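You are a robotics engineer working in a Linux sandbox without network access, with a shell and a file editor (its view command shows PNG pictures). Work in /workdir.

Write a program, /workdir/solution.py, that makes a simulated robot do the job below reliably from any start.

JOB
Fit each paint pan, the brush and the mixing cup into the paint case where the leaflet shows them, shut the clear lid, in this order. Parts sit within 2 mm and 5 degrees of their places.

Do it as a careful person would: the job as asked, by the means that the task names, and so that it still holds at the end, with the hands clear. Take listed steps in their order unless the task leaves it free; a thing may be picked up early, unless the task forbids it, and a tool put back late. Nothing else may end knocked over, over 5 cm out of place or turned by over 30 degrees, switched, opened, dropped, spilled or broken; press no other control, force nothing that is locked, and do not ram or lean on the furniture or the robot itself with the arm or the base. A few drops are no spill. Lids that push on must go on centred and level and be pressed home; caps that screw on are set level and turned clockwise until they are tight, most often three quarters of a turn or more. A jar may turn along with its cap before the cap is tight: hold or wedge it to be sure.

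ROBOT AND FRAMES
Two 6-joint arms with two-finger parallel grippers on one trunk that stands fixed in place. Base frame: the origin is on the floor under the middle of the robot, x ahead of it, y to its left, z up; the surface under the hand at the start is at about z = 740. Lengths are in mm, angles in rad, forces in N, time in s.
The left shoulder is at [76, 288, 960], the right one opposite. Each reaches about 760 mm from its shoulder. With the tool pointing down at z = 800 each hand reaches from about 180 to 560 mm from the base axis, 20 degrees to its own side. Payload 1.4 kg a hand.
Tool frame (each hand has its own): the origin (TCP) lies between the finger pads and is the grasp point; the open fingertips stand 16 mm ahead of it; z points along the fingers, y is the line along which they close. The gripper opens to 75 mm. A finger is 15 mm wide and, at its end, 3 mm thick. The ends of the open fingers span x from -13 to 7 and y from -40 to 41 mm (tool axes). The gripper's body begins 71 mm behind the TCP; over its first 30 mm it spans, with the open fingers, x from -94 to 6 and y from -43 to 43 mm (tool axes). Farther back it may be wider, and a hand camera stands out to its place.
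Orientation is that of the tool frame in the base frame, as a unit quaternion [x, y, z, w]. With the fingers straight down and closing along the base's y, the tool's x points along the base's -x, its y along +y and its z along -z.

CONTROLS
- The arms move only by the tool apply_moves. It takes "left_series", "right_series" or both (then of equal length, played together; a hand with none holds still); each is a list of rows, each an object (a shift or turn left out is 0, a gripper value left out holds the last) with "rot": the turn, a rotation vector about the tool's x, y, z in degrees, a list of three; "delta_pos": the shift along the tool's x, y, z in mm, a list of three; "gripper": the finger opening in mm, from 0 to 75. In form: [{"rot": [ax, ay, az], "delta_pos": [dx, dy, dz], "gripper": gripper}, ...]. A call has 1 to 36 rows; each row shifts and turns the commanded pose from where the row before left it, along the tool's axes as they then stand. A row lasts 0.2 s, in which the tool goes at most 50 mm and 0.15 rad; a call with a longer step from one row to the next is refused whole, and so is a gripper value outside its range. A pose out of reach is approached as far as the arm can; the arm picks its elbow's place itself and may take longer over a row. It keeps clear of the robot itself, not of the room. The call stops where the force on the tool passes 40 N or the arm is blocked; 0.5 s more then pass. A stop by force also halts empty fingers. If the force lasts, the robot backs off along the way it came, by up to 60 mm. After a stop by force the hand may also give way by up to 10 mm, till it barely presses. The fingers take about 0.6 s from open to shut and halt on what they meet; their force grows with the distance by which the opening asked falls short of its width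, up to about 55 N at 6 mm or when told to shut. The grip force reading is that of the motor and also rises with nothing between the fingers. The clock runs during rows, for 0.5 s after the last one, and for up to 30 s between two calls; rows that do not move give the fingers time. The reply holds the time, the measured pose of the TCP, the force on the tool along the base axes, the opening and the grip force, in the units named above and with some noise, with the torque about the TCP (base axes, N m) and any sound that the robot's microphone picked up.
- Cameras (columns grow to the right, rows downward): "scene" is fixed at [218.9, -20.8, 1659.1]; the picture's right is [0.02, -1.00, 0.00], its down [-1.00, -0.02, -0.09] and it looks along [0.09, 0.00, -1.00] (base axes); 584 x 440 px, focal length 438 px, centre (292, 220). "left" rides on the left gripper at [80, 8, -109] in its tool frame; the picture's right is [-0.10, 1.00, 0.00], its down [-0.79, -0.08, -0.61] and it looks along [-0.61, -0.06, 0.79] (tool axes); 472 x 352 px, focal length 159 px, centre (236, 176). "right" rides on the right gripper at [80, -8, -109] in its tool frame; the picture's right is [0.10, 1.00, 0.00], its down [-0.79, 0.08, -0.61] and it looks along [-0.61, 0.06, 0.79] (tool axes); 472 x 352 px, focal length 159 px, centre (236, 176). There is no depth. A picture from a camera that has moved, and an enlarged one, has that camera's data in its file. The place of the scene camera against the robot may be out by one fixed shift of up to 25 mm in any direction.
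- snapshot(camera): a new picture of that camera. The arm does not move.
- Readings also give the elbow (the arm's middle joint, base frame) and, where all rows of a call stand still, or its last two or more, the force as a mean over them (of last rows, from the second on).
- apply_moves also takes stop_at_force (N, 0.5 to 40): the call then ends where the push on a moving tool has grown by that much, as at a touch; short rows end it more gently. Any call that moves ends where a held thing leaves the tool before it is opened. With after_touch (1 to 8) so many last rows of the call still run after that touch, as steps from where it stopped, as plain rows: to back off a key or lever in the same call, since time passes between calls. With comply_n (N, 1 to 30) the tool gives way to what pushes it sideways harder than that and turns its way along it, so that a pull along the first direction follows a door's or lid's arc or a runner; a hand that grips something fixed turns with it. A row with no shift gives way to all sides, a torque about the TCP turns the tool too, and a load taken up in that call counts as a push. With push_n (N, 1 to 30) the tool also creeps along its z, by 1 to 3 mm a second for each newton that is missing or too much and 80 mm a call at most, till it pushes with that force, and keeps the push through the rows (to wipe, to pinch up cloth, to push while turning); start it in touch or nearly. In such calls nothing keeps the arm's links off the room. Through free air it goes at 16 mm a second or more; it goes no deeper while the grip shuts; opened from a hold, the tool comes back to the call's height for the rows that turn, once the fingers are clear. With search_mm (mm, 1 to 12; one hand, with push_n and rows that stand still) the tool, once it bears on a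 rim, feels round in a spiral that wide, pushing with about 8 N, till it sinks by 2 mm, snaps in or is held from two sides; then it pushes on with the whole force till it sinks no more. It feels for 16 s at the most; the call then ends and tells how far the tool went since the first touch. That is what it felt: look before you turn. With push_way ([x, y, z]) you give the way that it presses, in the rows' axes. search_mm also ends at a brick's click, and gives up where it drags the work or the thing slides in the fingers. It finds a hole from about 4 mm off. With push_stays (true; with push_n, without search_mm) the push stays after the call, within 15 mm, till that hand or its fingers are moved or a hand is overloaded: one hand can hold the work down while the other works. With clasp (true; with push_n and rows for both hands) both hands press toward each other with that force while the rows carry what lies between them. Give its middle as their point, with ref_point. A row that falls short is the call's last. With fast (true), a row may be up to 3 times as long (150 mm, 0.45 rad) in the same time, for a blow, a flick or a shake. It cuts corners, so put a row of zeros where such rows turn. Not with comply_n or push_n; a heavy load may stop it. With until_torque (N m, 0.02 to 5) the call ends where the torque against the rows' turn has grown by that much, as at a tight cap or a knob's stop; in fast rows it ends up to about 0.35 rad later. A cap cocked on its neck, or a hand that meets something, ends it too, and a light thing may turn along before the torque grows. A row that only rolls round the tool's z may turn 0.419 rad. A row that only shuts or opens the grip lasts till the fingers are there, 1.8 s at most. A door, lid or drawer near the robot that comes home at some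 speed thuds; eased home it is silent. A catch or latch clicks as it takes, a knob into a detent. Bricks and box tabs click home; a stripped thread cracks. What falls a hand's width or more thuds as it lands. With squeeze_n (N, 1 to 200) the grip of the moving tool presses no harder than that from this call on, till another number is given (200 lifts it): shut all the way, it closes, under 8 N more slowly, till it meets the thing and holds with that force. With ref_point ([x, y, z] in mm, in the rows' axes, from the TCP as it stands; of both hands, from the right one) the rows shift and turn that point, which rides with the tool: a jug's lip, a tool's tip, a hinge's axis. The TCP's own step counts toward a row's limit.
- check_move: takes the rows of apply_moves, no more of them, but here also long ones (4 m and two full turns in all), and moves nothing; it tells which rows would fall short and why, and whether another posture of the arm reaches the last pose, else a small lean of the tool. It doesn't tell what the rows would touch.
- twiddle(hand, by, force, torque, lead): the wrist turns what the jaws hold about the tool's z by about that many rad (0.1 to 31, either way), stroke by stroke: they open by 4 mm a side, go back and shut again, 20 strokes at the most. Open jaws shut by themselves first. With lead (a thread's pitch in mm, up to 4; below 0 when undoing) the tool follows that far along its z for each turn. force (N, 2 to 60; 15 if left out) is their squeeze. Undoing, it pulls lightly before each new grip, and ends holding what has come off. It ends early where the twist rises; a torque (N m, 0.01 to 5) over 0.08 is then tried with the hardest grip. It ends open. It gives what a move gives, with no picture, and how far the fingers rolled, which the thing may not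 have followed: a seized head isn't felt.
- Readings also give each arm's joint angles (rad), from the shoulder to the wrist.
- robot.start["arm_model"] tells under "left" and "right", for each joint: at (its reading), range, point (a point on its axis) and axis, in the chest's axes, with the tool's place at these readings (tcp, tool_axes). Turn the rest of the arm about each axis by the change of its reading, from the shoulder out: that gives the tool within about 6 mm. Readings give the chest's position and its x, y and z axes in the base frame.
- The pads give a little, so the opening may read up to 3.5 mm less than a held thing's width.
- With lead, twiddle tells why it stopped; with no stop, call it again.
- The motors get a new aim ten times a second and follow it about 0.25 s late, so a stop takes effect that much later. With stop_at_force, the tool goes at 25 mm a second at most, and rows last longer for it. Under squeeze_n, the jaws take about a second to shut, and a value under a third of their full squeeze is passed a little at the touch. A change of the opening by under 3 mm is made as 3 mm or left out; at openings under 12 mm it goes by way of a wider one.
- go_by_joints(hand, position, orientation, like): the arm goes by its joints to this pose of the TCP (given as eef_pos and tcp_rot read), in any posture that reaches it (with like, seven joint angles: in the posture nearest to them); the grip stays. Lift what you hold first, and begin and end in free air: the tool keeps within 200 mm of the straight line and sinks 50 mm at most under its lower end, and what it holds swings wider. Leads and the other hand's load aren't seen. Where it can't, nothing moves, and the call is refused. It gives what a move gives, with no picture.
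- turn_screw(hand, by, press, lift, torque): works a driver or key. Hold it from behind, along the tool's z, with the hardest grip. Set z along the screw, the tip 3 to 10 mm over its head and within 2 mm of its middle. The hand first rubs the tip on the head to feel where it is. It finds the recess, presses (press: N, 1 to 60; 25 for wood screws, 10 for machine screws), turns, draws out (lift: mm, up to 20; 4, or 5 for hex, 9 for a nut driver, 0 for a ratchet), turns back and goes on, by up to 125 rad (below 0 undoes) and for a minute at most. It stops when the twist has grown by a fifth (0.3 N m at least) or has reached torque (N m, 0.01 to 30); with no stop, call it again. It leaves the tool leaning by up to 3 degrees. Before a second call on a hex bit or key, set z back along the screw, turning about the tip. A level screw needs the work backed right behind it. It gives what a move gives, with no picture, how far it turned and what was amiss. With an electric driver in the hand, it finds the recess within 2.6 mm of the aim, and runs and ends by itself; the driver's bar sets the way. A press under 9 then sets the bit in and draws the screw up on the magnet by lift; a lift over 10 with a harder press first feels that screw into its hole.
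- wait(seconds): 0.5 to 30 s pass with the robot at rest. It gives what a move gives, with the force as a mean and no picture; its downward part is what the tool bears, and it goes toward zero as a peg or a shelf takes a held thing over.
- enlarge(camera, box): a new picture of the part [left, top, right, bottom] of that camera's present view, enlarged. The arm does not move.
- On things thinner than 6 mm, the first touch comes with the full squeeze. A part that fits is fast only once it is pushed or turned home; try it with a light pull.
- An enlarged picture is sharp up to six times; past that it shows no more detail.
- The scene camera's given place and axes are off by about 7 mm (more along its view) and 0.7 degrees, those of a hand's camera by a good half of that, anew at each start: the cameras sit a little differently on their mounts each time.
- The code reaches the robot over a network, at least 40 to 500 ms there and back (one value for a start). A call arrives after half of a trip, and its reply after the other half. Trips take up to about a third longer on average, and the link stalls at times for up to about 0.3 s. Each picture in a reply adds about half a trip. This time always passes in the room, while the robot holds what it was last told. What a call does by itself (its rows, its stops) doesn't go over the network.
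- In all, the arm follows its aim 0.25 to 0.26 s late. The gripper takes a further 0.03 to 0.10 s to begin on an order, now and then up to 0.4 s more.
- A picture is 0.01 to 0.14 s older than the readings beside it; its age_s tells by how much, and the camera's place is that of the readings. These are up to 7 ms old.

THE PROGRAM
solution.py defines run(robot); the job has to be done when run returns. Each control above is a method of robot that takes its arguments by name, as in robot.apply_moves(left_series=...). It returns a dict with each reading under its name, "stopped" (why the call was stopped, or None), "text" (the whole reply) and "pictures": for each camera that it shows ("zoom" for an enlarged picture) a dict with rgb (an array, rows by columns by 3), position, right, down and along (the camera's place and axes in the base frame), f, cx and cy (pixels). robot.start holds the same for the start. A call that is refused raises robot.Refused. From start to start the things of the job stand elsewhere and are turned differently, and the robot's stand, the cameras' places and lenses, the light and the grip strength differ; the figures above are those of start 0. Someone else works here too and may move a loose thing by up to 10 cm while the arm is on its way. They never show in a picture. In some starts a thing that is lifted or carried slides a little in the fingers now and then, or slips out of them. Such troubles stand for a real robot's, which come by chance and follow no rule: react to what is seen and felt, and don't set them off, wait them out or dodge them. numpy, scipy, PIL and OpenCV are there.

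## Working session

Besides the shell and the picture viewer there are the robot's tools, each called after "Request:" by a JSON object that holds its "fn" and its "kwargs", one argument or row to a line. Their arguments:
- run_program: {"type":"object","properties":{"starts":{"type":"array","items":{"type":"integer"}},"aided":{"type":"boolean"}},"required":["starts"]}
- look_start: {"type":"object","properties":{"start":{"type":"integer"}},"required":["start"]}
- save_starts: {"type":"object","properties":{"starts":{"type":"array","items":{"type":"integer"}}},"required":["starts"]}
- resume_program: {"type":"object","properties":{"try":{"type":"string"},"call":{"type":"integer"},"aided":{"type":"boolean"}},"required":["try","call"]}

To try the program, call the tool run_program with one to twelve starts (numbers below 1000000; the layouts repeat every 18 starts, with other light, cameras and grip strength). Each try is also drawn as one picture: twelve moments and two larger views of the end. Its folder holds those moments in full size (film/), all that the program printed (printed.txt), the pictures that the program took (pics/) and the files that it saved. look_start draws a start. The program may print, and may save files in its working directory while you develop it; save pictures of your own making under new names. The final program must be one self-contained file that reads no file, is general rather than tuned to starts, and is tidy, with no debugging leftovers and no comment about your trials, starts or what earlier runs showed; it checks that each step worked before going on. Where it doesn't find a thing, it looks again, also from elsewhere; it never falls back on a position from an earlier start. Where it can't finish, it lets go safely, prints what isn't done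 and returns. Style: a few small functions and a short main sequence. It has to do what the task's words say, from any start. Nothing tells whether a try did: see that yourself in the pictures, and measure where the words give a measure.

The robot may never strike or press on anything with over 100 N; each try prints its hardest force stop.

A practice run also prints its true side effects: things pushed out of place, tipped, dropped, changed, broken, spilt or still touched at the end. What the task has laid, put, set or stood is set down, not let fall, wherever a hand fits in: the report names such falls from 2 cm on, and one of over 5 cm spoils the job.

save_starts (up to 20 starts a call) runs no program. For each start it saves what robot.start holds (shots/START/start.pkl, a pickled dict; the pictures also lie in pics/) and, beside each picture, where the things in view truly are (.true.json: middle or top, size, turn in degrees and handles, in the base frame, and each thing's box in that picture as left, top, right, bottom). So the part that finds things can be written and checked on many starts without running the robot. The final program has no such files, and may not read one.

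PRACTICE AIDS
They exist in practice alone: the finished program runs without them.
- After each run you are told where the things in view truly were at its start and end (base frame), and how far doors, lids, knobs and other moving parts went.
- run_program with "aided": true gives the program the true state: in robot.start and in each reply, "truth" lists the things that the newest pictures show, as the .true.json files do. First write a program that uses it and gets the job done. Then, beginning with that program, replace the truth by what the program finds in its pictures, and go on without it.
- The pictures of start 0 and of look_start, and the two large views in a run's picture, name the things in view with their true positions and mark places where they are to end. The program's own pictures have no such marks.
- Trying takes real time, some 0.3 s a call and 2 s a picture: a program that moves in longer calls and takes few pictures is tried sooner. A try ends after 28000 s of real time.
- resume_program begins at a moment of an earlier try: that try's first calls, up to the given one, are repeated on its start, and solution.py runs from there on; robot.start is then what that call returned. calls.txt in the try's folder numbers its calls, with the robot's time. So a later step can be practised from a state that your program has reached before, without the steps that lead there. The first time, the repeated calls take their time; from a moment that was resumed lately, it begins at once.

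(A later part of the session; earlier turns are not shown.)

```bash
cd /workdir && cat src/7_job.py
```

```text
# ---------------------------------------------------------------- planning a move

class Move(NamedTuple):
    """A part's way from one pose to another."""
    name: str
    arm: Arm
    grip: Grip
    opening: float
    source: np.ndarray
    target: np.ndarray


def above(kind, T):
    return pose(Z * max(CARRY - T[2, 3] - kind.low[2], 18)) @ T


def tipped(grip, seat, back, height, rise=4.2):
    """The part with its leading corner this far back from its place and above it, and the next corners higher by rise."""
    corner = np.array(grip.corner)
    turn = rot(cross(Z, rise / 2 * corner / (corner ** 2 + 1)))
    return pose(seat[:3, 3] + corner - turn @ corner - back * corner / 6 + height * Z, turn @ seat[:3, :3])


def holds(bench, name, T, seated=False, room=None):
    """For each arm and grip, the cheapest free way to have the fingers round the part: (cost, pose, opening, joints)."""
    kind, room, found = kind_of(name), room or bench.room([name]), {}
    for grip, lean, k in itertools.product(kind.grips, LEANS, range(kind.turns)):
        P, grip = T @ pose(R=rot(Z * 2 * np.pi * k / kind.turns)), grip._replace(lean=lean)
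        path = [tipped(grip, P, 0, 5.5, 1), tipped(grip, P, 0, 5.5)] if seated else [P, pose(15 * Z) @ P]
        path = [part @ grip.tool for part in path + [above(kind, path[int(seated)])]]
        for arm in bench.arms:
            if not all(arm.easy(arm.chain.solve(pose(arm.origin) @ G), 0.5) for G in path[::2]):
                continue
            gap, opening = max((min(min(room.hand_gap(G, grip.width + play) for G in path), play / 2), grip.width + play)
                               for play in ((8,) if seated else (8, 12, 16)))
            joints = [arm.joints(G) for G in path[::2]] if gap > 1.5 else [None]
            if all(q is not None for q in joints):
                cost = 15 / gap + abs(lean) / 15 + seated * max(0, lean - 20) / 6 + arm.strain(joints[1]) + 0.7 * arm.parked
                hold = [cost + max(0, grip.tip[2] - 8), P, opening, joints[1]]
                found[arm, grip] = min(found.get((arm, grip), hold), hold, key=lambda hold: hold[0])
    return found


def best_of(found):
    return {key: hold for key, hold in found.items() if hold[0] < min(other[0] for other in found.values()) + 3}


def pair(name, here, there):
    """The cheapest move with one grip that suits both ends, or None."""
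    cost = lambda key: here[key][0] + there[key][0] + 0.2 * norm(here[key][3] - there[key][3])
    key = min((key for key in here if key in there), key=cost, default=None)
    return key and Move(name, *key, here[key][2], here[key][1], there[key][1])


def roomy(room, kind, T, margin):
    """Whether a part lying at this pose would be well on the table and have this much room round it."""
    body = grid(*(np.linspace(a, b, 5) for a, b in zip(kind.low[:2], kind.high[:2])), [kind.low[2] + 3])
    return room.beside(put(T, body)) > margin and kind.corners(T)[:, 0].min() > TOP[0][0] + 30


def detour(bench, name, here):
    """A move to a free spot on the table from which the part can go to its seat, or None."""
    kind, room = kind_of(name), bench.room([name], LID_OPEN)
    onward = best_of(holds(bench, name, bench.seats[name], True, room))
    spots = [lying(kind, p, yaw * DEG) for p in grid(range(-180, 41, 30), range(-240, 241, 30), [0]) for yaw in (0, 45, 90, 135)]
    spots = [T for T in spots if roomy(room, kind, T, 22)]
    for T in sorted(spots, key=lambda T: norm(T[:2, 3] - [-60, 0]) + 0.5 * norm(T[:2, 3] - bench.parts[name][:2, 3]))[:80:2]:
        move = pair(name, here, holds(bench, name, T))
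        if move and pair(name, holds(bench, name, T, room=room), onward):
            return move
    return None


# ---------------------------------------------------------------- picking and placing

def sight_loose(bench, move, guess):
    """The pose of the part that is to be picked, by a close look, or None if it is gone or the plan no longer suits."""
    name, kind = move.name, kind_of(move.name)
    doubt = spread(4, 3, 8 if on_case(guess) else 2, 5)
    T = examine(close_view(bench, move.arm, name, guess), name, guess, doubt, afresh=guess is move.source)
    if T is None:
        if norm(bench.parts[name][:3, 3] - move.source[:3, 3]) < 5:
            bench.forget(name)
        return None
    T = level(T, kind.high[2] / 2)
    bench.parts[name], bench.sharpness[name] = pose(Z * max(0, TABLE - kind.low[2] - T[2, 3])) @ T, np.inf
    room, change = bench.room([name]), twist(inv(move.source) @ T)
    gap = min(room.hand_gap(pose(rise * Z) @ bench.parts[name] @ move.grip.tool, move.opening) for rise in (0, 15))
    return T if gap > 0.5 and norm(change[:2]) < 10 and abs(change[5]) < 12 * DEG else None


def pick(bench, move):
    """Takes the part, unless it turns out to lie otherwise than planned; returns whether it did."""
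    name, arm, kind, grip = move.name, move.arm, kind_of(move.name), move.grip.tool
    arm.grip(move.opening)
    bench.hover(arm, above(kind, move.source) @ grip)
    seen = sight_loose(bench, move, move.source)
    for _ in range(3):
        if seen is not None:
            arm.lower(seen @ grip)
            arm.steady()
            seen = sight_loose(bench, move, seen)
        if seen is None:
            arm.follow([above(kind, move.source) @ grip], 6)
            return False
        miss = (arm.tool() - seen @ grip)[:3, 3]
        if norm(miss[:2]) < 3 and abs(miss[2]) < 1.6:
            break
    if abs(arm.grip(0, kind.squeeze) - move.grip.width + 1) > 4:
        raise Trouble(f"the grip missed the {name} part")
    offset = (inv(arm.tool()) @ seen @ grip)[:3, 3] * [1, 0, 1]
    bench.held = (name, pose(offset) @ inv(grip))
    del bench.parts[name]
    arm.follow([pose(6 * Z) @ seen @ grip, above(kind, seen) @ grip], 6)
    return True


def sight_held(bench, arm, lowered=False):
    """Measures afresh where the hand is and how the part sits in it; returns the part's pose.

    A lowered part is half hidden: it is taken to be as far from the camera as before, or wholly unmoved in the fingers."""
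    name, inside = bench.held
    view, doubt = close_view(bench, arm, name, arm.tool() @ inside), spread(2, 2, 4, 3)
    guess = arm.tool() @ inside
    if lowered:
        ray = (inv(guess) @ view.camera)[:3, 3]
        doubt[:3, :3] -= 3.98 * np.outer(ray, ray) / (ray @ ray)
    T = examine(view, name, guess, doubt)
    if arm.opening < EMPTY or T is None and not lowered:
        raise Trouble(f"the {name} part does not show in the hand")
    T = guess if T is None else T
    bench.held = (name, inv(arm.tool()) @ T)
    return T


def release(bench, move):
    arm, inside = move.arm, bench.held[1]
    T = arm.tool() @ inside
    bench.held, bench.sharpness[move.name] = None, 0
    bench.parts[move.name] = pose([*T[:2, 3], move.target[2, 3]], rot(Z * heading(T)))
    arm.relax()
    arm.grip(move.grip.width + 8)
    arm.follow([pose(10 * Z) @ arm.tool(), above(kind_of(move.name), T) @ inv(inside)], 5)


def slide_in(arm, move, inside, dip, vigour):
    """Dips the part's leading corner into its seat, pushes it to one wall and then the other, lets it down and levels it."""
    tool = lambda *how: tipped(move.grip, move.target, *how) @ inv(inside)
    toward = np.sign(move.grip.corner[:2])
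    dip -= arm.flex(toward * (2.5, 0))[1]
    arm.lower(tool(1, dip))
    dip -= max(0, (arm.tool() - tool(1, dip))[2, 3])
    deeper = dip - max(0, arm.flex(toward * (0, 1.5))[1])
    for how, push in (((1, dip), (11, 0)), ((1, deeper), (8, 12)), ((1, -3), (8, 8)), ((0, -3, 1), (2, 2))):
        arm.travel([(arm.aim(tool(*how)) + arm.flex(vigour * toward * push)[0], 3)], start=arm.goal)


def settled(name, miss):
    """Whether a held part that is this far off its seat is down in it; the deeper it is, the surer the walls hold it."""
    return miss[2] < 5.2 and norm(miss[:2]) < (1.2 if name == "brush" else min(4.5, 12.2 - 2 * miss[2]))


def insert(bench, move):
    """Lets go of the part once it is seen to be in its seat; dips deeper where it slid past, and pushes harder where it stuck."""
    arm, seat, dip, vigour = move.arm, move.target, 4.0, 1.0
    for _ in range(6):
        bench.go(arm, arm.aim(above(kind_of(move.name), tipped(move.grip, seat, 1, 0)) @ inv(bench.held[1])))
        bench.calibrate(arm, arm.picture())
        sight_held(bench, arm)
        slide_in(arm, move, bench.held[1], dip, vigour)
        miss = sight_held(bench, arm, lowered=True)[:3, 3] - seat[:3, 3]
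        if settled(move.name, miss):
            return release(bench, move)
        if max(miss * np.sign(move.grip.corner)) > 2:
            dip = max(2.5, dip - 0.8)
        else:
            dip, vigour = 4.0, min(1.6, vigour + 0.3)
        arm.follow([pose(20 * Z) @ arm.tool()], 5)
    raise Trouble(f"the {move.name} part would not go in")


def set_down(bench, move):
    """Lays the part back where it was, or on its spot on the table if that is still free."""
    arm, kind = move.arm, kind_of(move.name)
    bench.hover(arm, above(kind, move.target) @ move.grip.tool)
    if move.target is not move.source and not roomy(bench.room(), kind, move.target, 12):
        raise Trouble("another part lies in the way")
    arm.lower(pose(-3 * Z) @ move.target @ inv(bench.held[1]), learn=0)
    release(bench, move)


def in_seat(bench, arm, name, leeway=1.0):
    """Whether the hand's camera shows the part in its seat; notes where it shows, or forgets a pose that was only guessed."""
    seat = bench.seats[name]
    T = examine(close_view(bench, arm, name, seat), name, seat, spread(1.5, 2, 3, 2))
    if T is None:
        if bench.sharpness[name] == 0:
            bench.forget(name)
        return False
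    miss = twist(inv(seat) @ T) / leeway
    seated = norm(miss[:2]) < 1.6 and abs(miss[2]) < 2.2 and norm(miss[3:]) < 4 * DEG
    bench.parts[name] = seat if seated else level(T, kind_of(name).high[2] / 2)
    return seated


def check_seat(bench, name):
    """Notes the part as done if it shows in its seat, from where the hand is or else from above."""
    arm, around = min(bench.arms, key=lambda arm: arm.parked), bench.seats[name][:3, 3] + grid([-30, 30], [-50, 0, 50], [0])
    if not in_seat(bench, arm, name, 0.75):
        bench.calibrate(arm, bench.look(arm, around, 160))
        if not in_seat(bench, arm, name):
            return False
    bench.done.add(name)
    return True


def let_go(bench, arm, opening):
    """Lowers what the hand holds onto what lies under it, opens and lifts the hand."""
    if bench.held:
        name, T = bench.held[0], level(arm.tool() @ bench.held[1])
        drop = pose(-Z * bench.room().drop(kind_of(name).corners(T)))
        bench.held, bench.parts[name], bench.sharpness[name] = None, drop @ T, 0
        if arm.opening > EMPTY:
            with contextlib.suppress(Trouble):
                arm.follow([drop @ arm.tool()], 4)
    arm.grip(opening)
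    arm.follow([pose(Z * np.clip(45 - arm.tool()[2, 3], 0, 36)) @ arm.tool()], 5)


def recover(bench, move):
    """After a mishap, puts back what the hand still holds, or else lets go where it is."""
    arm = move.arm
    arm.note(bench.robot.wait(seconds=1))
    if bench.held and arm.opening > EMPTY:
        with contextlib.suppress(Trouble):
            arm.follow([pose(10 * Z) @ arm.tool()], 4)
            set_down(bench, move._replace(target=move.source))
    let_go(bench, arm, move.opening)


def carry(bench, move):
    if move is None:
        raise Trouble("no way to move a part")
    try:
        if not pick(bench, move):
            return
        if on_case(move.target):
            insert(bench, move)
        else:
            set_down(bench, move)
    except Trouble:
        recover(bench, move)
        raise
```

```bash
cd /workdir && cat src/4_arm.py src/5_bench.py
```

```text
# ---------------------------------------------------------------- an arm

ELBOW_BENT, ELBOW_STRETCHED = 0.55, 0.3
FRICTION = np.array([0.35, 1.1, 0.6, 0.6, 0.6, 0.5]) * DEG


def hand_bodies(opening):
    """The fingers, the gripper's body and its motor as convex bodies in the tool frame."""
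    fingers = [np.r_[grid([-8, 7.5], [s * (opening / 2 + 1.5), s * (opening / 2 + 4.5)], [16.5]),
                     grid([-90, 8], [s * (opening / 2 + 1.5), s * (opening / 2 + 23)], [-63])] for s in (-1, 1)]
    return fingers + [grid([-108, 8], [-62, 62], [-95, -60]), grid([-75, -10], [-32, 32], [-120, -95])]


@functools.cache
def hand_points(opening):
    """Points on the fingers, the body, the wrist and the camera in the tool frame, and the extra room each needs."""
    rows, half = [], max(43, opening / 2 + 24)
    for z in (16, 12, 6, 0, -7, -14, -24, -34, -44, -54):
        back, thick = np.interp(z, [-54, -44, -34, 16], [-97, -72, -57, -7]), np.interp(z, [-63, -24, -4, 16], [22, 12, 6.5, 3.5])
        rows.append(grid(np.linspace(back, 6.5, 3 - int(back / 14)), np.outer([-1, 1], [opening / 2, opening / 2 + thick]).ravel(), [z]))
    rows += [grid(np.linspace(-105, 7, 8), np.linspace(-half, half, 6), [-62, -95]),
             grid([70, 88, 105], [-24, 0, 24], [-140, -105]), grid([10, 30, 50], [-12, 12], [-120])]
    rows += [ring(np.array([-44, 0, z]), 32 if z > -200 else 50, 1, 10)[:, 0] for z in range(-115, -290, -25)]
    points = np.concatenate(rows)
    return points, np.clip(-0.06 * points[:, 2], 0, 5)


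def camera_pose(picture):
    axes = np.column_stack([picture["right"], picture["down"], picture["along"]])
    return pose(picture["position"], Rotation.from_matrix(axes).as_matrix())


class Arm:
    """One arm, with a running estimate of how its true pose differs from its readings."""
    BASE, OFFSET, SAG, PLAY, MOUNT, LOCAL = (slice(0, 4), slice(4, 10), slice(10, 14), slice(14, 17),
                                             slice(17, 20), slice(20, 26))
    DOUBT = np.r_[8, 8, 3, np.r_[1, 1, 1.5, 1.5, 2.5, 2.5, 2.5, 0.7, 0.7, 2, 3, [0.15] * 3, [0.5] * 3, [0.12] * 6] * DEG]

    def __init__(self, robot, side, origin):
        self.robot, self.side, self.origin = robot, side, np.array(origin, float)
        self.sign, self.parked, self.visited = 1 if side == "left" else -1, False, []
        self.chain = Chain(robot.start["arm_model"][side], robot.start["chest position"])
        self.fix, self.doubt = np.zeros(26), np.diag(self.DOUBT ** 2)
        self.spare = np.array([[0.1, -0.1], [0.1, -0.1], [ELBOW_BENT, -0.1], [0.1, -0.1], [0.1, -0.1], [0.1, -0.1]])
        self.note(robot.start)
        self.command, self.goal, self.looked_from, self.way = self.read, self.q, self.q, np.ones(6)
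        self.mount = inv(self.read) @ camera_pose(robot.start["pictures"][side])
        self.lag = {way: way * FRICTION for way in (-1, 1)}

    def note(self, reply):
        value = lambda name: reply[f"{self.side}_{name}"]
        self.read = pose(value("eef_pos"), Rotation.from_quat(value("tcp_rot")).as_matrix())
        self.opening, self.reply = value("opening"), reply
        q = np.array(value("joint angles"))[Chain.JOINTS]
        J, T = self.chain.jacobian(q), self.chain.forward(q)
        miss = np.r_[self.read[:3, 3] - T[:3, 3], rotvec(self.read[:3, :3] @ T[:3, :3].T)]
        weight = np.array([4e-5] * 3 + [1] * 3)
        self.q = q + np.linalg.solve((J.T * weight) @ J + np.eye(6), (J.T * weight) @ miss)

    def nearness(self, q):
        return np.exp(-(norm(q - self.looked_from) / 0.3) ** 2)

    def tool(self, q=None, fix=None, way=None):
        """The true pose of the tool at these joint readings."""
        q, fix, way = (own if given is None else given for given, own in ((q, self.q), (fix, self.fix), (way, self.way)))
        links = self.chain.links(q)
        weight_at = put(links[-1], self.chain.wrist - 50 * Z)
        true = q + fix[self.OFFSET] + fix[self.LOCAL] * self.nearness(q)
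        true[:3] += fix[self.PLAY] * way[:3]
        true[1:5] += fix[self.SAG] * [(L[:3, :3] @ a) @ cross(Z, weight_at - put(L, p)) / 300 for L, a, p
                                      in zip(links[1:5], self.chain.axis[1:5], self.chain.point[1:5])]
        return pose(fix[:3], rot(Z * fix[3])) @ pose(-self.origin) @ self.chain.forward(true)

    def camera(self, fix=None):
        return self.tool(fix=fix) @ self.mount @ pose(R=rot((self.fix if fix is None else fix)[self.MOUNT]))

    def joints(self, T, way=None, spare=1.0):
        """Joint readings at which the tool truly has this pose, or None if that is out of easy reach."""
        asked = pose(self.origin) @ T
        q = self.chain.solve(asked)
        q = self.chain.solve(pose([-25, 0, 0]) @ asked) if q is None else q
        for _ in range(3):
            if q is not None:
                q = self.chain.solve(self.chain.forward(q) @ inv(self.tool(q, way=way)) @ T)
        return q if self.easy(q, spare) else None

    def easy(self, q, spare=1.0):
        low, high = (self.chain.range + spare * self.spare).T
        return q is not None and (low < q).all() and (q < high).all()

    def strain(self, q):
        """Grows as the joints near the ends of their ranges."""
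        low, high = (self.chain.range + self.spare).T
        return 3 * np.exp(-np.minimum(q - low, high - q) / 0.3).sum()

    def bearing(self, point):
        return np.arctan2(*(point + self.origin - self.chain.point[0])[1::-1])

    def line(self, a, b):
        """Joint angles on the way from a to b, along which the tool's height changes evenly if it can."""
        shares = np.linspace(0, 1, int(abs(b - a).max() / 0.035) + 2)[1:]
        heights = np.interp(shares, [0, 1], [self.chain.forward(q)[2, 3] for q in (a, b)])
        plain, level = [a + (b - a) * s for s in shares], []
        for q, height in zip(plain, heights):
            T = self.chain.forward(q)
            level.append(self.chain.solve(pose(Z * (height - T[2, 3])) @ T))
            if not self.easy(level[-1], 0.6):
                return plain
        return level

    def send(self, aims, extra=(), **options):
        """Commands these joint angles one after the other."""
        rows, self.heard = [], ""
        for aim in aims:
            T = self.chain.forward(aim)
            step, self.command = twist(inv(self.command) @ T), T
            n = int(max(norm(step[:3]) / 45, norm(step[3:]) / 0.14)) + 1
            rows += [{"delta_pos": (step[:3] @ rot(step[3:] * k / n) / n).tolist(), "rot": (step[3:] / n / DEG).tolist()}
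                     for k in range(n)]
        rows += extra
        for first in range(0, len(rows), 36):
            try:
                self.note(self.robot.apply_moves(**{f"{self.side}_series": rows[first:first + 36]}, **options))
                self.heard, why = self.heard + self.reply["text"], self.reply["stopped"]
            except self.robot.Refused as refusal:
                why = str(refusal)
            if why:
                self.resume()
                raise Trouble(f"the {self.side} arm was stopped: {why}")

    def resume(self):
        """Commands the pose that is read, so that the commanded pose is known: at the start and after a stop."""
        self.command, like = self.read, np.insert(self.q, 2, 0).tolist()
        try:
            self.note(self.robot.go_by_joints(hand=self.side, position=self.read[:3, 3].tolist(), like=like,
                                              orientation=Rotation.from_matrix(self.read[:3, :3]).as_quat().tolist()))
        except self.robot.Refused:
            pass

    def lead(self, way):
        return ((1 + way) * self.lag[1] + (1 - way) * self.lag[-1]) / 2

    def travel(self, legs, learn=0.0, start=None):
        """Goes along legs of (joint angles, mm a row), leading each joint by the lag that its friction gives it."""
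        q, aims, slid = self.q if start is None else start, [], np.zeros(6)
        for goal, pace in legs:
            way = np.where(abs(goal - q) > 0.1 * DEG, np.sign(goal - q), self.way)
            motion = self.chain.jacobian(q) @ (goal - q)
            n = int(max(norm(motion[:3]), 250 * norm(motion[3:]), 150 * abs(goal - q).max()) / pace) + 1
            aims += [q + (goal - q) * k / n + self.lead(way) for k in range(int((way == self.way).all()), n + 1)]
            slid = slid * (way == self.way) + abs(goal - q)
            q, self.goal, self.way = goal, goal, way
        self.send(aims, [{}])
        for way in (-1, 1):
            taught = learn * (self.way == way) * (slid > 0.5 * DEG)
            self.lag[way] += taught * np.clip(q - self.q, -DEG, DEG)

    def aim(self, T, way=None):
        q = self.joints(T, way, 0.4)
        if q is None:
            raise Trouble("a pose is out of reach")
        return q

    def follow(self, poses, pace):
        self.travel([(self.aim(T), pace) for T in poses])

    def lower(self, T, learn=0.4):
        """Comes down to a pose with a run-up for every joint, which makes the stop repeatable."""
        run = self.aim(T) - self.aim(pose(12 * Z) @ T)
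        moves = abs(run) > 0.25 * DEG
        way = np.where(moves, np.sign(run), 1.0)
        low = self.aim(T, way)
        back = low - way * np.maximum(abs(run), 0.8 * DEG)
        self.travel([(back, 10), (np.where(moves, back, low), 2.5), (low, 2.5)], learn)

    def steady(self):
        """Draws the command back to within the joints' friction, so that they creep no further."""
        self.send([self.chain.solve(self.command) - 0.6 * self.way * FRICTION])

    def flex(self, shift):
        """The turn of the soft wrist that would shift the tool sideways, and so pushes lightly; and the rise it brings."""
        J = self.chain.jacobian(self.q)
        turn = np.r_[0, 0, 0, np.linalg.solve(J[:2, 3:5], shift[:2]), 0]
        return turn, J[2] @ turn

    def relax(self):
        """Takes the push off the joints little by little, all but a slight one downward from the shoulder."""
        self.send(np.linspace(self.goal + self.lead(self.way), self.q + self.lead(np.eye(6)[1]), 7)[1:])

    def grip(self, opening, squeeze=10):
        if abs(opening - self.opening) > 1.5:
            self.send([], [{"gripper": float(opening)}, {}], squeeze_n=squeeze)
        return self.opening

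    def picture(self, at=None, half=80.0):
        """A view from the hand, enlarged so that it shows half mm to each side of a point if one is given."""
        if at is None:
            picture = self.robot.snapshot(camera=self.side)["pictures"][self.side]
        else:
            whole = self.robot.start["pictures"][self.side]
            size, P = np.array(whole["rgb"].shape[1::-1]), put(inv(self.camera()), at)
            reach = size * np.clip(whole["f"] * half / max(P[2], 1) / size[0], 1 / 12, 1 / 2)
            middle = np.clip(whole["f"] * P[:2] / max(P[2], 1) + [whole["cx"], whole["cy"]], reach, size - reach)
            picture = self.robot.enlarge(camera=self.side, box=np.r_[middle - reach, middle + reach].tolist())["pictures"]["zoom"]
        view = View(picture, self.camera())
        view.free = view.without([put(self.tool(), body) for body in hand_bodies(self.opening)])
        return view

    def calibrate(self, view, covered=()):
        """Corrects the estimate, and the view's pose, by the case if the view shows it."""
        free, fade = view.without(covered), np.ones(26)
        if view.shows(CASE_EDGES[:, 0], free).sum() < 60:
            return False
        fade[self.LOCAL] = self.nearness(self.q)
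        self.fix, self.looked_from = self.fix * fade, self.q
        self.doubt = self.doubt * np.outer(fade, fade) + np.diag((1 - fade ** 2) * self.DOUBT ** 2)
        H = self.sensitivity()
        doubt = H @ self.doubt @ H.T + spread(0.5, 0.5, 0.1, 0.1)
        found = find_case(view, doubt, free)
        if found is None:
            return False
        view.camera, before = inv(found[0]) @ view.camera, self.fix
        for _ in range(3):
            H = self.sensitivity()
            gain = self.doubt @ H.T @ np.linalg.inv(H @ self.doubt @ H.T + found[1] + spread(0.15, 0.15, 0.03, 0.03))
            self.fix = before + gain @ (twist(view.camera @ inv(self.camera())) + H @ (self.fix - before))
        self.doubt = self.doubt - gain @ H @ self.doubt
        return True

    def sensitivity(self):
        back = inv(self.camera())
        return np.array([twist(self.camera(self.fix + 1e-4 * d) @ back) for d in np.eye(26)]).T * 1e4

    def measure_fingers(self, views):
        """Sets the camera's place on the hand by the open fingertips, if they stand out in these views from different poses."""
        tips = np.array([[6.0, s * (self.opening / 2 + 1.8), 15.5] for s in (-1, 1)])
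        light, view = np.max([v.rgb.max(2) for v in views], 0), views[0]
        mount = self.mount @ pose(R=rot(self.fix[self.MOUNT]))
        dark = cv2.morphologyEx((light < 0.55 * np.median(light[:40]) + 15).astype("u1"), cv2.MORPH_OPEN, np.ones((3, 3)))
        rays, middle = [], dark.shape[1] // 2
        for first, half in ((0, dark[:, :middle]), (middle, dark[:, middle:])):
            labels = cv2.connectedComponents(half)[1]
            rows, columns = np.nonzero(labels == np.argmax(np.bincount(labels[half > 0], minlength=1)))
            apex = np.array([first + columns[rows <= rows.min() + 2].mean(), rows.min()])
            around = sample(light, apex + np.r_[grid(range(-12, 13, 3), [-4, -8], [0]), grid([-15, 15], [0, 3], [0])][None, :, :2])
            if around.min() < 1.5 * sample(light, apex + [[[0, 6]]]).max():
                return False
            rays.append(mount[:3, :3] @ np.r_[(apex - view.centre) / view.f, 1])
        depths = np.linalg.lstsq(np.column_stack([-rays[0], rays[1]]), tips[1] - tips[0], rcond=None)[0]
        place = np.mean(tips - depths[:, None] * rays, 0)
        if norm(place - self.mount[:3, 3]) > 30 or norm(np.diff(tips - depths[:, None] * rays, axis=0)) > 3:
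            return False
        self.mount[:3, 3] = place
        return True


# ---------------------------------------------------------------- the bench, and ways through it

CARRY, EMPTY = 20.0, 6.0
LEANS = (0, -12, 12, -22, 22, -30, 30, -36, 36, 42)
WALLS = [((-46, -120, TABLE), (46, 120, FLOOR)), ((-4, -120, TABLE), (50, 120, 0)), ((-46, -120, TABLE), (-43, 120, 0)),
         ((-46, 110, TABLE), (0, 120, 0)), ((-46, -120, TABLE), (0, -54, 0)), ((-33, 35, TABLE), (-13, 41, 3))]
WOODWORK = [((x - 20, y - 19, TABLE), (x + 20, y + 19, -10)) for x in (-41.5, 41.5) for y in (-114, 114)] + [
    ((-139, -64, TABLE), (-111, 24, -11)), ((-135, -62, TABLE), (-115, -54, 4)), ((-135, 14, TABLE), (-115, 22, 4))]
TOP = ((-232, -560), (400, 560))


class Room:
    """Boxes to keep clear of, each given by a frame and two corners in it."""

    def __init__(self, boxes):
        self.frames = np.array([inv(T @ pose(np.add(low, high) / 2)) for T, low, high in boxes])
        self.halves = np.array([[np.subtract(high, low) / 2] for _, low, high in boxes])

    def distances(self, points):
        inside = points @ self.frames[:, :3, :3].transpose(0, 2, 1) + self.frames[:, None, :3, 3]
        return (abs(inside) - self.halves).max(2)

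    def gap(self, points, extra=0.0):
        return (self.distances(points) - extra).min()

    def drop(self, points):
        """How far the points can sink."""
        return next(depth for depth in itertools.count() if self.gap(points - depth * Z) < 0.5)

    def beside(self, points):
        """The gap to all but the first box, which is the table."""
        return self.distances(points)[1:].min()

    def hand_gap(self, T, opening, load=None):
        points, extra = hand_points(2 * round(opening / 2))
        gap = self.gap(put(T, points), extra)
        return gap if load is None else min(gap, self.gap(put(T, load)))


class Bench:
    """The two arms, and what is known of the things before them."""

    def __init__(self, robot):
        self.robot, self.origin = robot, find_origin(robot)
        self.arms = [Arm(robot, side, self.origin) for side in ("left", "right")]
        self.parts, self.sharpness, self.seats, self.last_seen, self.done = {}, {}, {}, {}, set()
        self.lid, self.leaflet, self.held = LID_OPEN, None, None

    def room(self, without=(), lid=None):
        own, base = np.eye(4), pose(-self.origin)
        boxes = [(own, (-900, -900, -99), (900, 900, TABLE)), (base, (-300, -430, 812), (163, 430, 908))]
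        boxes += [(own, *corners) for corners in WALLS + WOODWORK]
        boxes += [(T, kind_of(name).low, kind_of(name).high) for name, T in self.parts.items() if name not in without]
        if "lid" not in without:
            hinged = lid_pose(self.lid if lid is None else lid)
            boxes += [(hinged, (-96, -122, -1), (0, 122, 14)), (hinged, (-104, -22, 2), (-90, 22, 14))]
        if self.leaflet is None:
            return Room(boxes + [(pose([80, 0, TABLE]) @ SHEET, (0, -400, -200), (305, 400, 0))])
        return Room(boxes + [(self.leaflet @ SHEET, (-10, -216, -150), (310, 216, 4))])

    def covers(self):
        """What hides the table or could be taken for a part, as convex bodies."""
        return [put(self.leaflet @ SHEET, grid(np.linspace(0, 305, 9), np.linspace(-212, 212, 12), [0])),
                put(lid_pose(self.lid), LABEL_EDGES[:, 0])] + [grid(*zip(*corners)) for corners in WOODWORK]

    def calibrate(self, arm, view):
        near = [kind_of(name).corners(T, 1.0) for name, T in self.parts.items() if norm(T[:2, 3]) < 220]
        held = [kind_of(self.held[0]).corners(arm.tool() @ self.held[1], 4.0)] if self.held else []
        return arm.calibrate(view, near + held)

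    def notice(self, view, sought=None):
        """Notes the loose parts that the view shows, if they are new, have moved or show more sharply than before."""
        free = view.without(self.covers())
        for name, T, sharpness in spot(view, free):
            near = [other for other, P in self.parts.items() if norm(P[:3, 3] - T[:3, 3]) < 16]
            taken = name in self.done or self.held and name == self.held[0]
            on_table = (TOP[0] < T[:2, 3]).all() and (T[:2, 3] < TOP[1]).all() and not on_case(T)
            if taken or not (on_table or name == sought and on_case(T)) or set(near) - {name}:
                continue
            moved = not near and (name not in self.parts or view.shows(self.parts[name][None, :3, 3], free)[0])
            if moved or sharpness > self.sharpness[name]:
                self.parts[name], self.sharpness[name] = T, sharpness

    def forget(self, name):
        if name in self.parts:
            self.last_seen[name] = self.parts.pop(name)[:3, 3]

    def go(self, arm, goal):
        """Takes the arm to these joint angles, round what is in the way, once the other is out of its way."""
        for other in self.arms:
            if other is not arm:
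                self.park(other)
        self.drive(arm, goal)

    def park(self, arm):
        if not arm.parked:
            self.drive(arm, arm.aim(pose(np.array([300, 400 * arm.sign, 980]) - self.origin, downward())))
            arm.parked = True

    def drive(self, arm, goal):
        load = None
        if self.held:
            kind = kind_of(self.held[0])
            load = put(self.held[1], grid(*(np.linspace(a, b, int((b - a) / 13) + 2) for a, b in zip(kind.low, kind.high))))
        arm.parked = False
        for stretch in route(arm, goal, self.room(), load):
            arm.travel([(q, 22) for q in stretch], learn=0.3)
        if abs(arm.q - goal).max() > 5 * DEG:
            arm.resume()
            raise Trouble("the arm did not arrive")
        if self.held and arm.opening < EMPTY:
            raise Trouble(f"the {self.held[0]} part has left the hand")

    def hover(self, arm, T):
        """Goes to a tool pose and notes what shows from there."""
        self.go(arm, arm.aim(T))
        view = arm.picture()
        self.calibrate(arm, view)
        self.notice(view)

    def look(self, arm, points, distance, normal=Z):
        """Goes to where the hand's camera sees the points, and takes a picture."""
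        arm.grip(75)
        self.go(arm, vantage(arm, self.room(), np.array(points, float), distance, normal))
        arm.visited.append(arm.q)
        return arm.picture()


def find_origin(robot):
    """Where the case stands in the base frame, by the first pictures."""
    guess, found = np.array([470.0, 0.0, 740 - TABLE]), []
    for picture in robot.start["pictures"].values():
        view = View(picture, pose(-guess) @ camera_pose(picture))
        case = find_case(view, spread(80, 12, 2.5, 5), view.free)
        found += [case[0][:3, 3] * [1, 1, 0]] if case else []
    if not found:
        raise Trouble("the paint case is not in sight")
    return guess + np.median(found, 0)


def route(arm, goal, room, load):
    """Stretches of joint angles that lead to the goal in free air; a load is kept low if that can be done."""
    gap = lambda q: room.hand_gap(arm.tool(q), arm.opening, load)
    least = min(7.0, gap(arm.q) - 1.5, gap(goal) - 1.5)

    def clear(a, b):
        line = arm.line(a, b)
        return line if all(gap(q) > least for q in line[::4] + line) else None

    direct = clear(arm.q, goal)
    if direct:
        return [direct]
    ends, trees = np.array([arm.tool(q)[:3, 3] for q in (arm.q, goal)]), ([], [])
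    length = lambda q: np.linalg.norm(arm.tool(q)[:3, 3] - ends, axis=1).sum() + 40 * (norm(q - arm.q) + norm(q - goal))
    for rise in (40, 120, 200) if load is None else (0, 0, 10, 60, 150):
        vias = []
        for _ in range(120):
            T = arm.tool(arm.q + RANDOM.uniform() * (goal - arm.q))
            shift = [*RANDOM.normal(0, RANDOM.choice([20, 60, 120]), 2), ends[:, 2].max() - T[2, 3] + RANDOM.uniform(0, rise)]
            q = arm.joints(pose(T[:3, 3] + shift, rot(RANDOM.normal(0, [0.12, 0.12, 0.4])) @ T[:3, :3]))
            vias += [q] if q is not None and gap(q) > 12 else []
        for q in sorted(vias, key=length)[:40]:
            first, last = clear(arm.q, q), clear(q, goal)
            if first and last:
                return [first, last]
            for own, line in enumerate((first, last)):
                if line:
                    trees[own].append((q, line))
                    for other, rest in sorted(trees[1 - own], key=lambda node: norm(node[0] - q))[:2]:
                        middle = clear(other, q) if own else clear(q, other)
                        if middle:
                            return [rest, middle, line] if own else [line, middle, rest]
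    raise Trouble("no free way")


def vantage(arm, room, points, distance, normal):
    """Joint angles from which the camera sees most of the points, face on, and not from where it has looked before."""
    view, centre, options = View(arm.robot.start["pictures"][arm.side], arm.mount), points.mean(0), []
    free = view.without(hand_bodies(75))
    for _ in range(1200):
        R = downward(arm.bearing(centre) + RANDOM.uniform(-1.8, 1.8), RANDOM.uniform(-0.3, 1.0))
        R = rot(cross(-Z, rot(Z * arm.bearing(centre)) @ X) * -RANDOM.uniform(-0.7, 0.1)) @ R
        ray = R @ arm.mount[:3, :3] @ [RANDOM.uniform(-0.8, 0.8), RANDOM.uniform(-0.7, 0), 1]
        T = pose(centre - distance * RANDOM.uniform(0.9, 1.15) * ray / norm(ray) - R @ arm.mount[:3, 3], R)
        q = arm.chain.solve(pose(arm.origin) @ T)
        if arm.easy(q, 1.5):
            stale = max([np.exp(-(norm(q - old) / 0.7) ** 2) for old in arm.visited], default=0)
            seen = view.shows(put(inv(T), points), free).mean()
            options.append((seen - 0.7 * normal @ ray / norm(ray) - 0.4 * stale - 0.06 * norm(q - arm.q), T))
    for _, T in sorted(options, key=lambda option: -option[0]):
        if room.hand_gap(T, 75) > 25 and arm.joints(T) is not None:
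            return arm.joints(T)
    raise Trouble("no place to look from")
```

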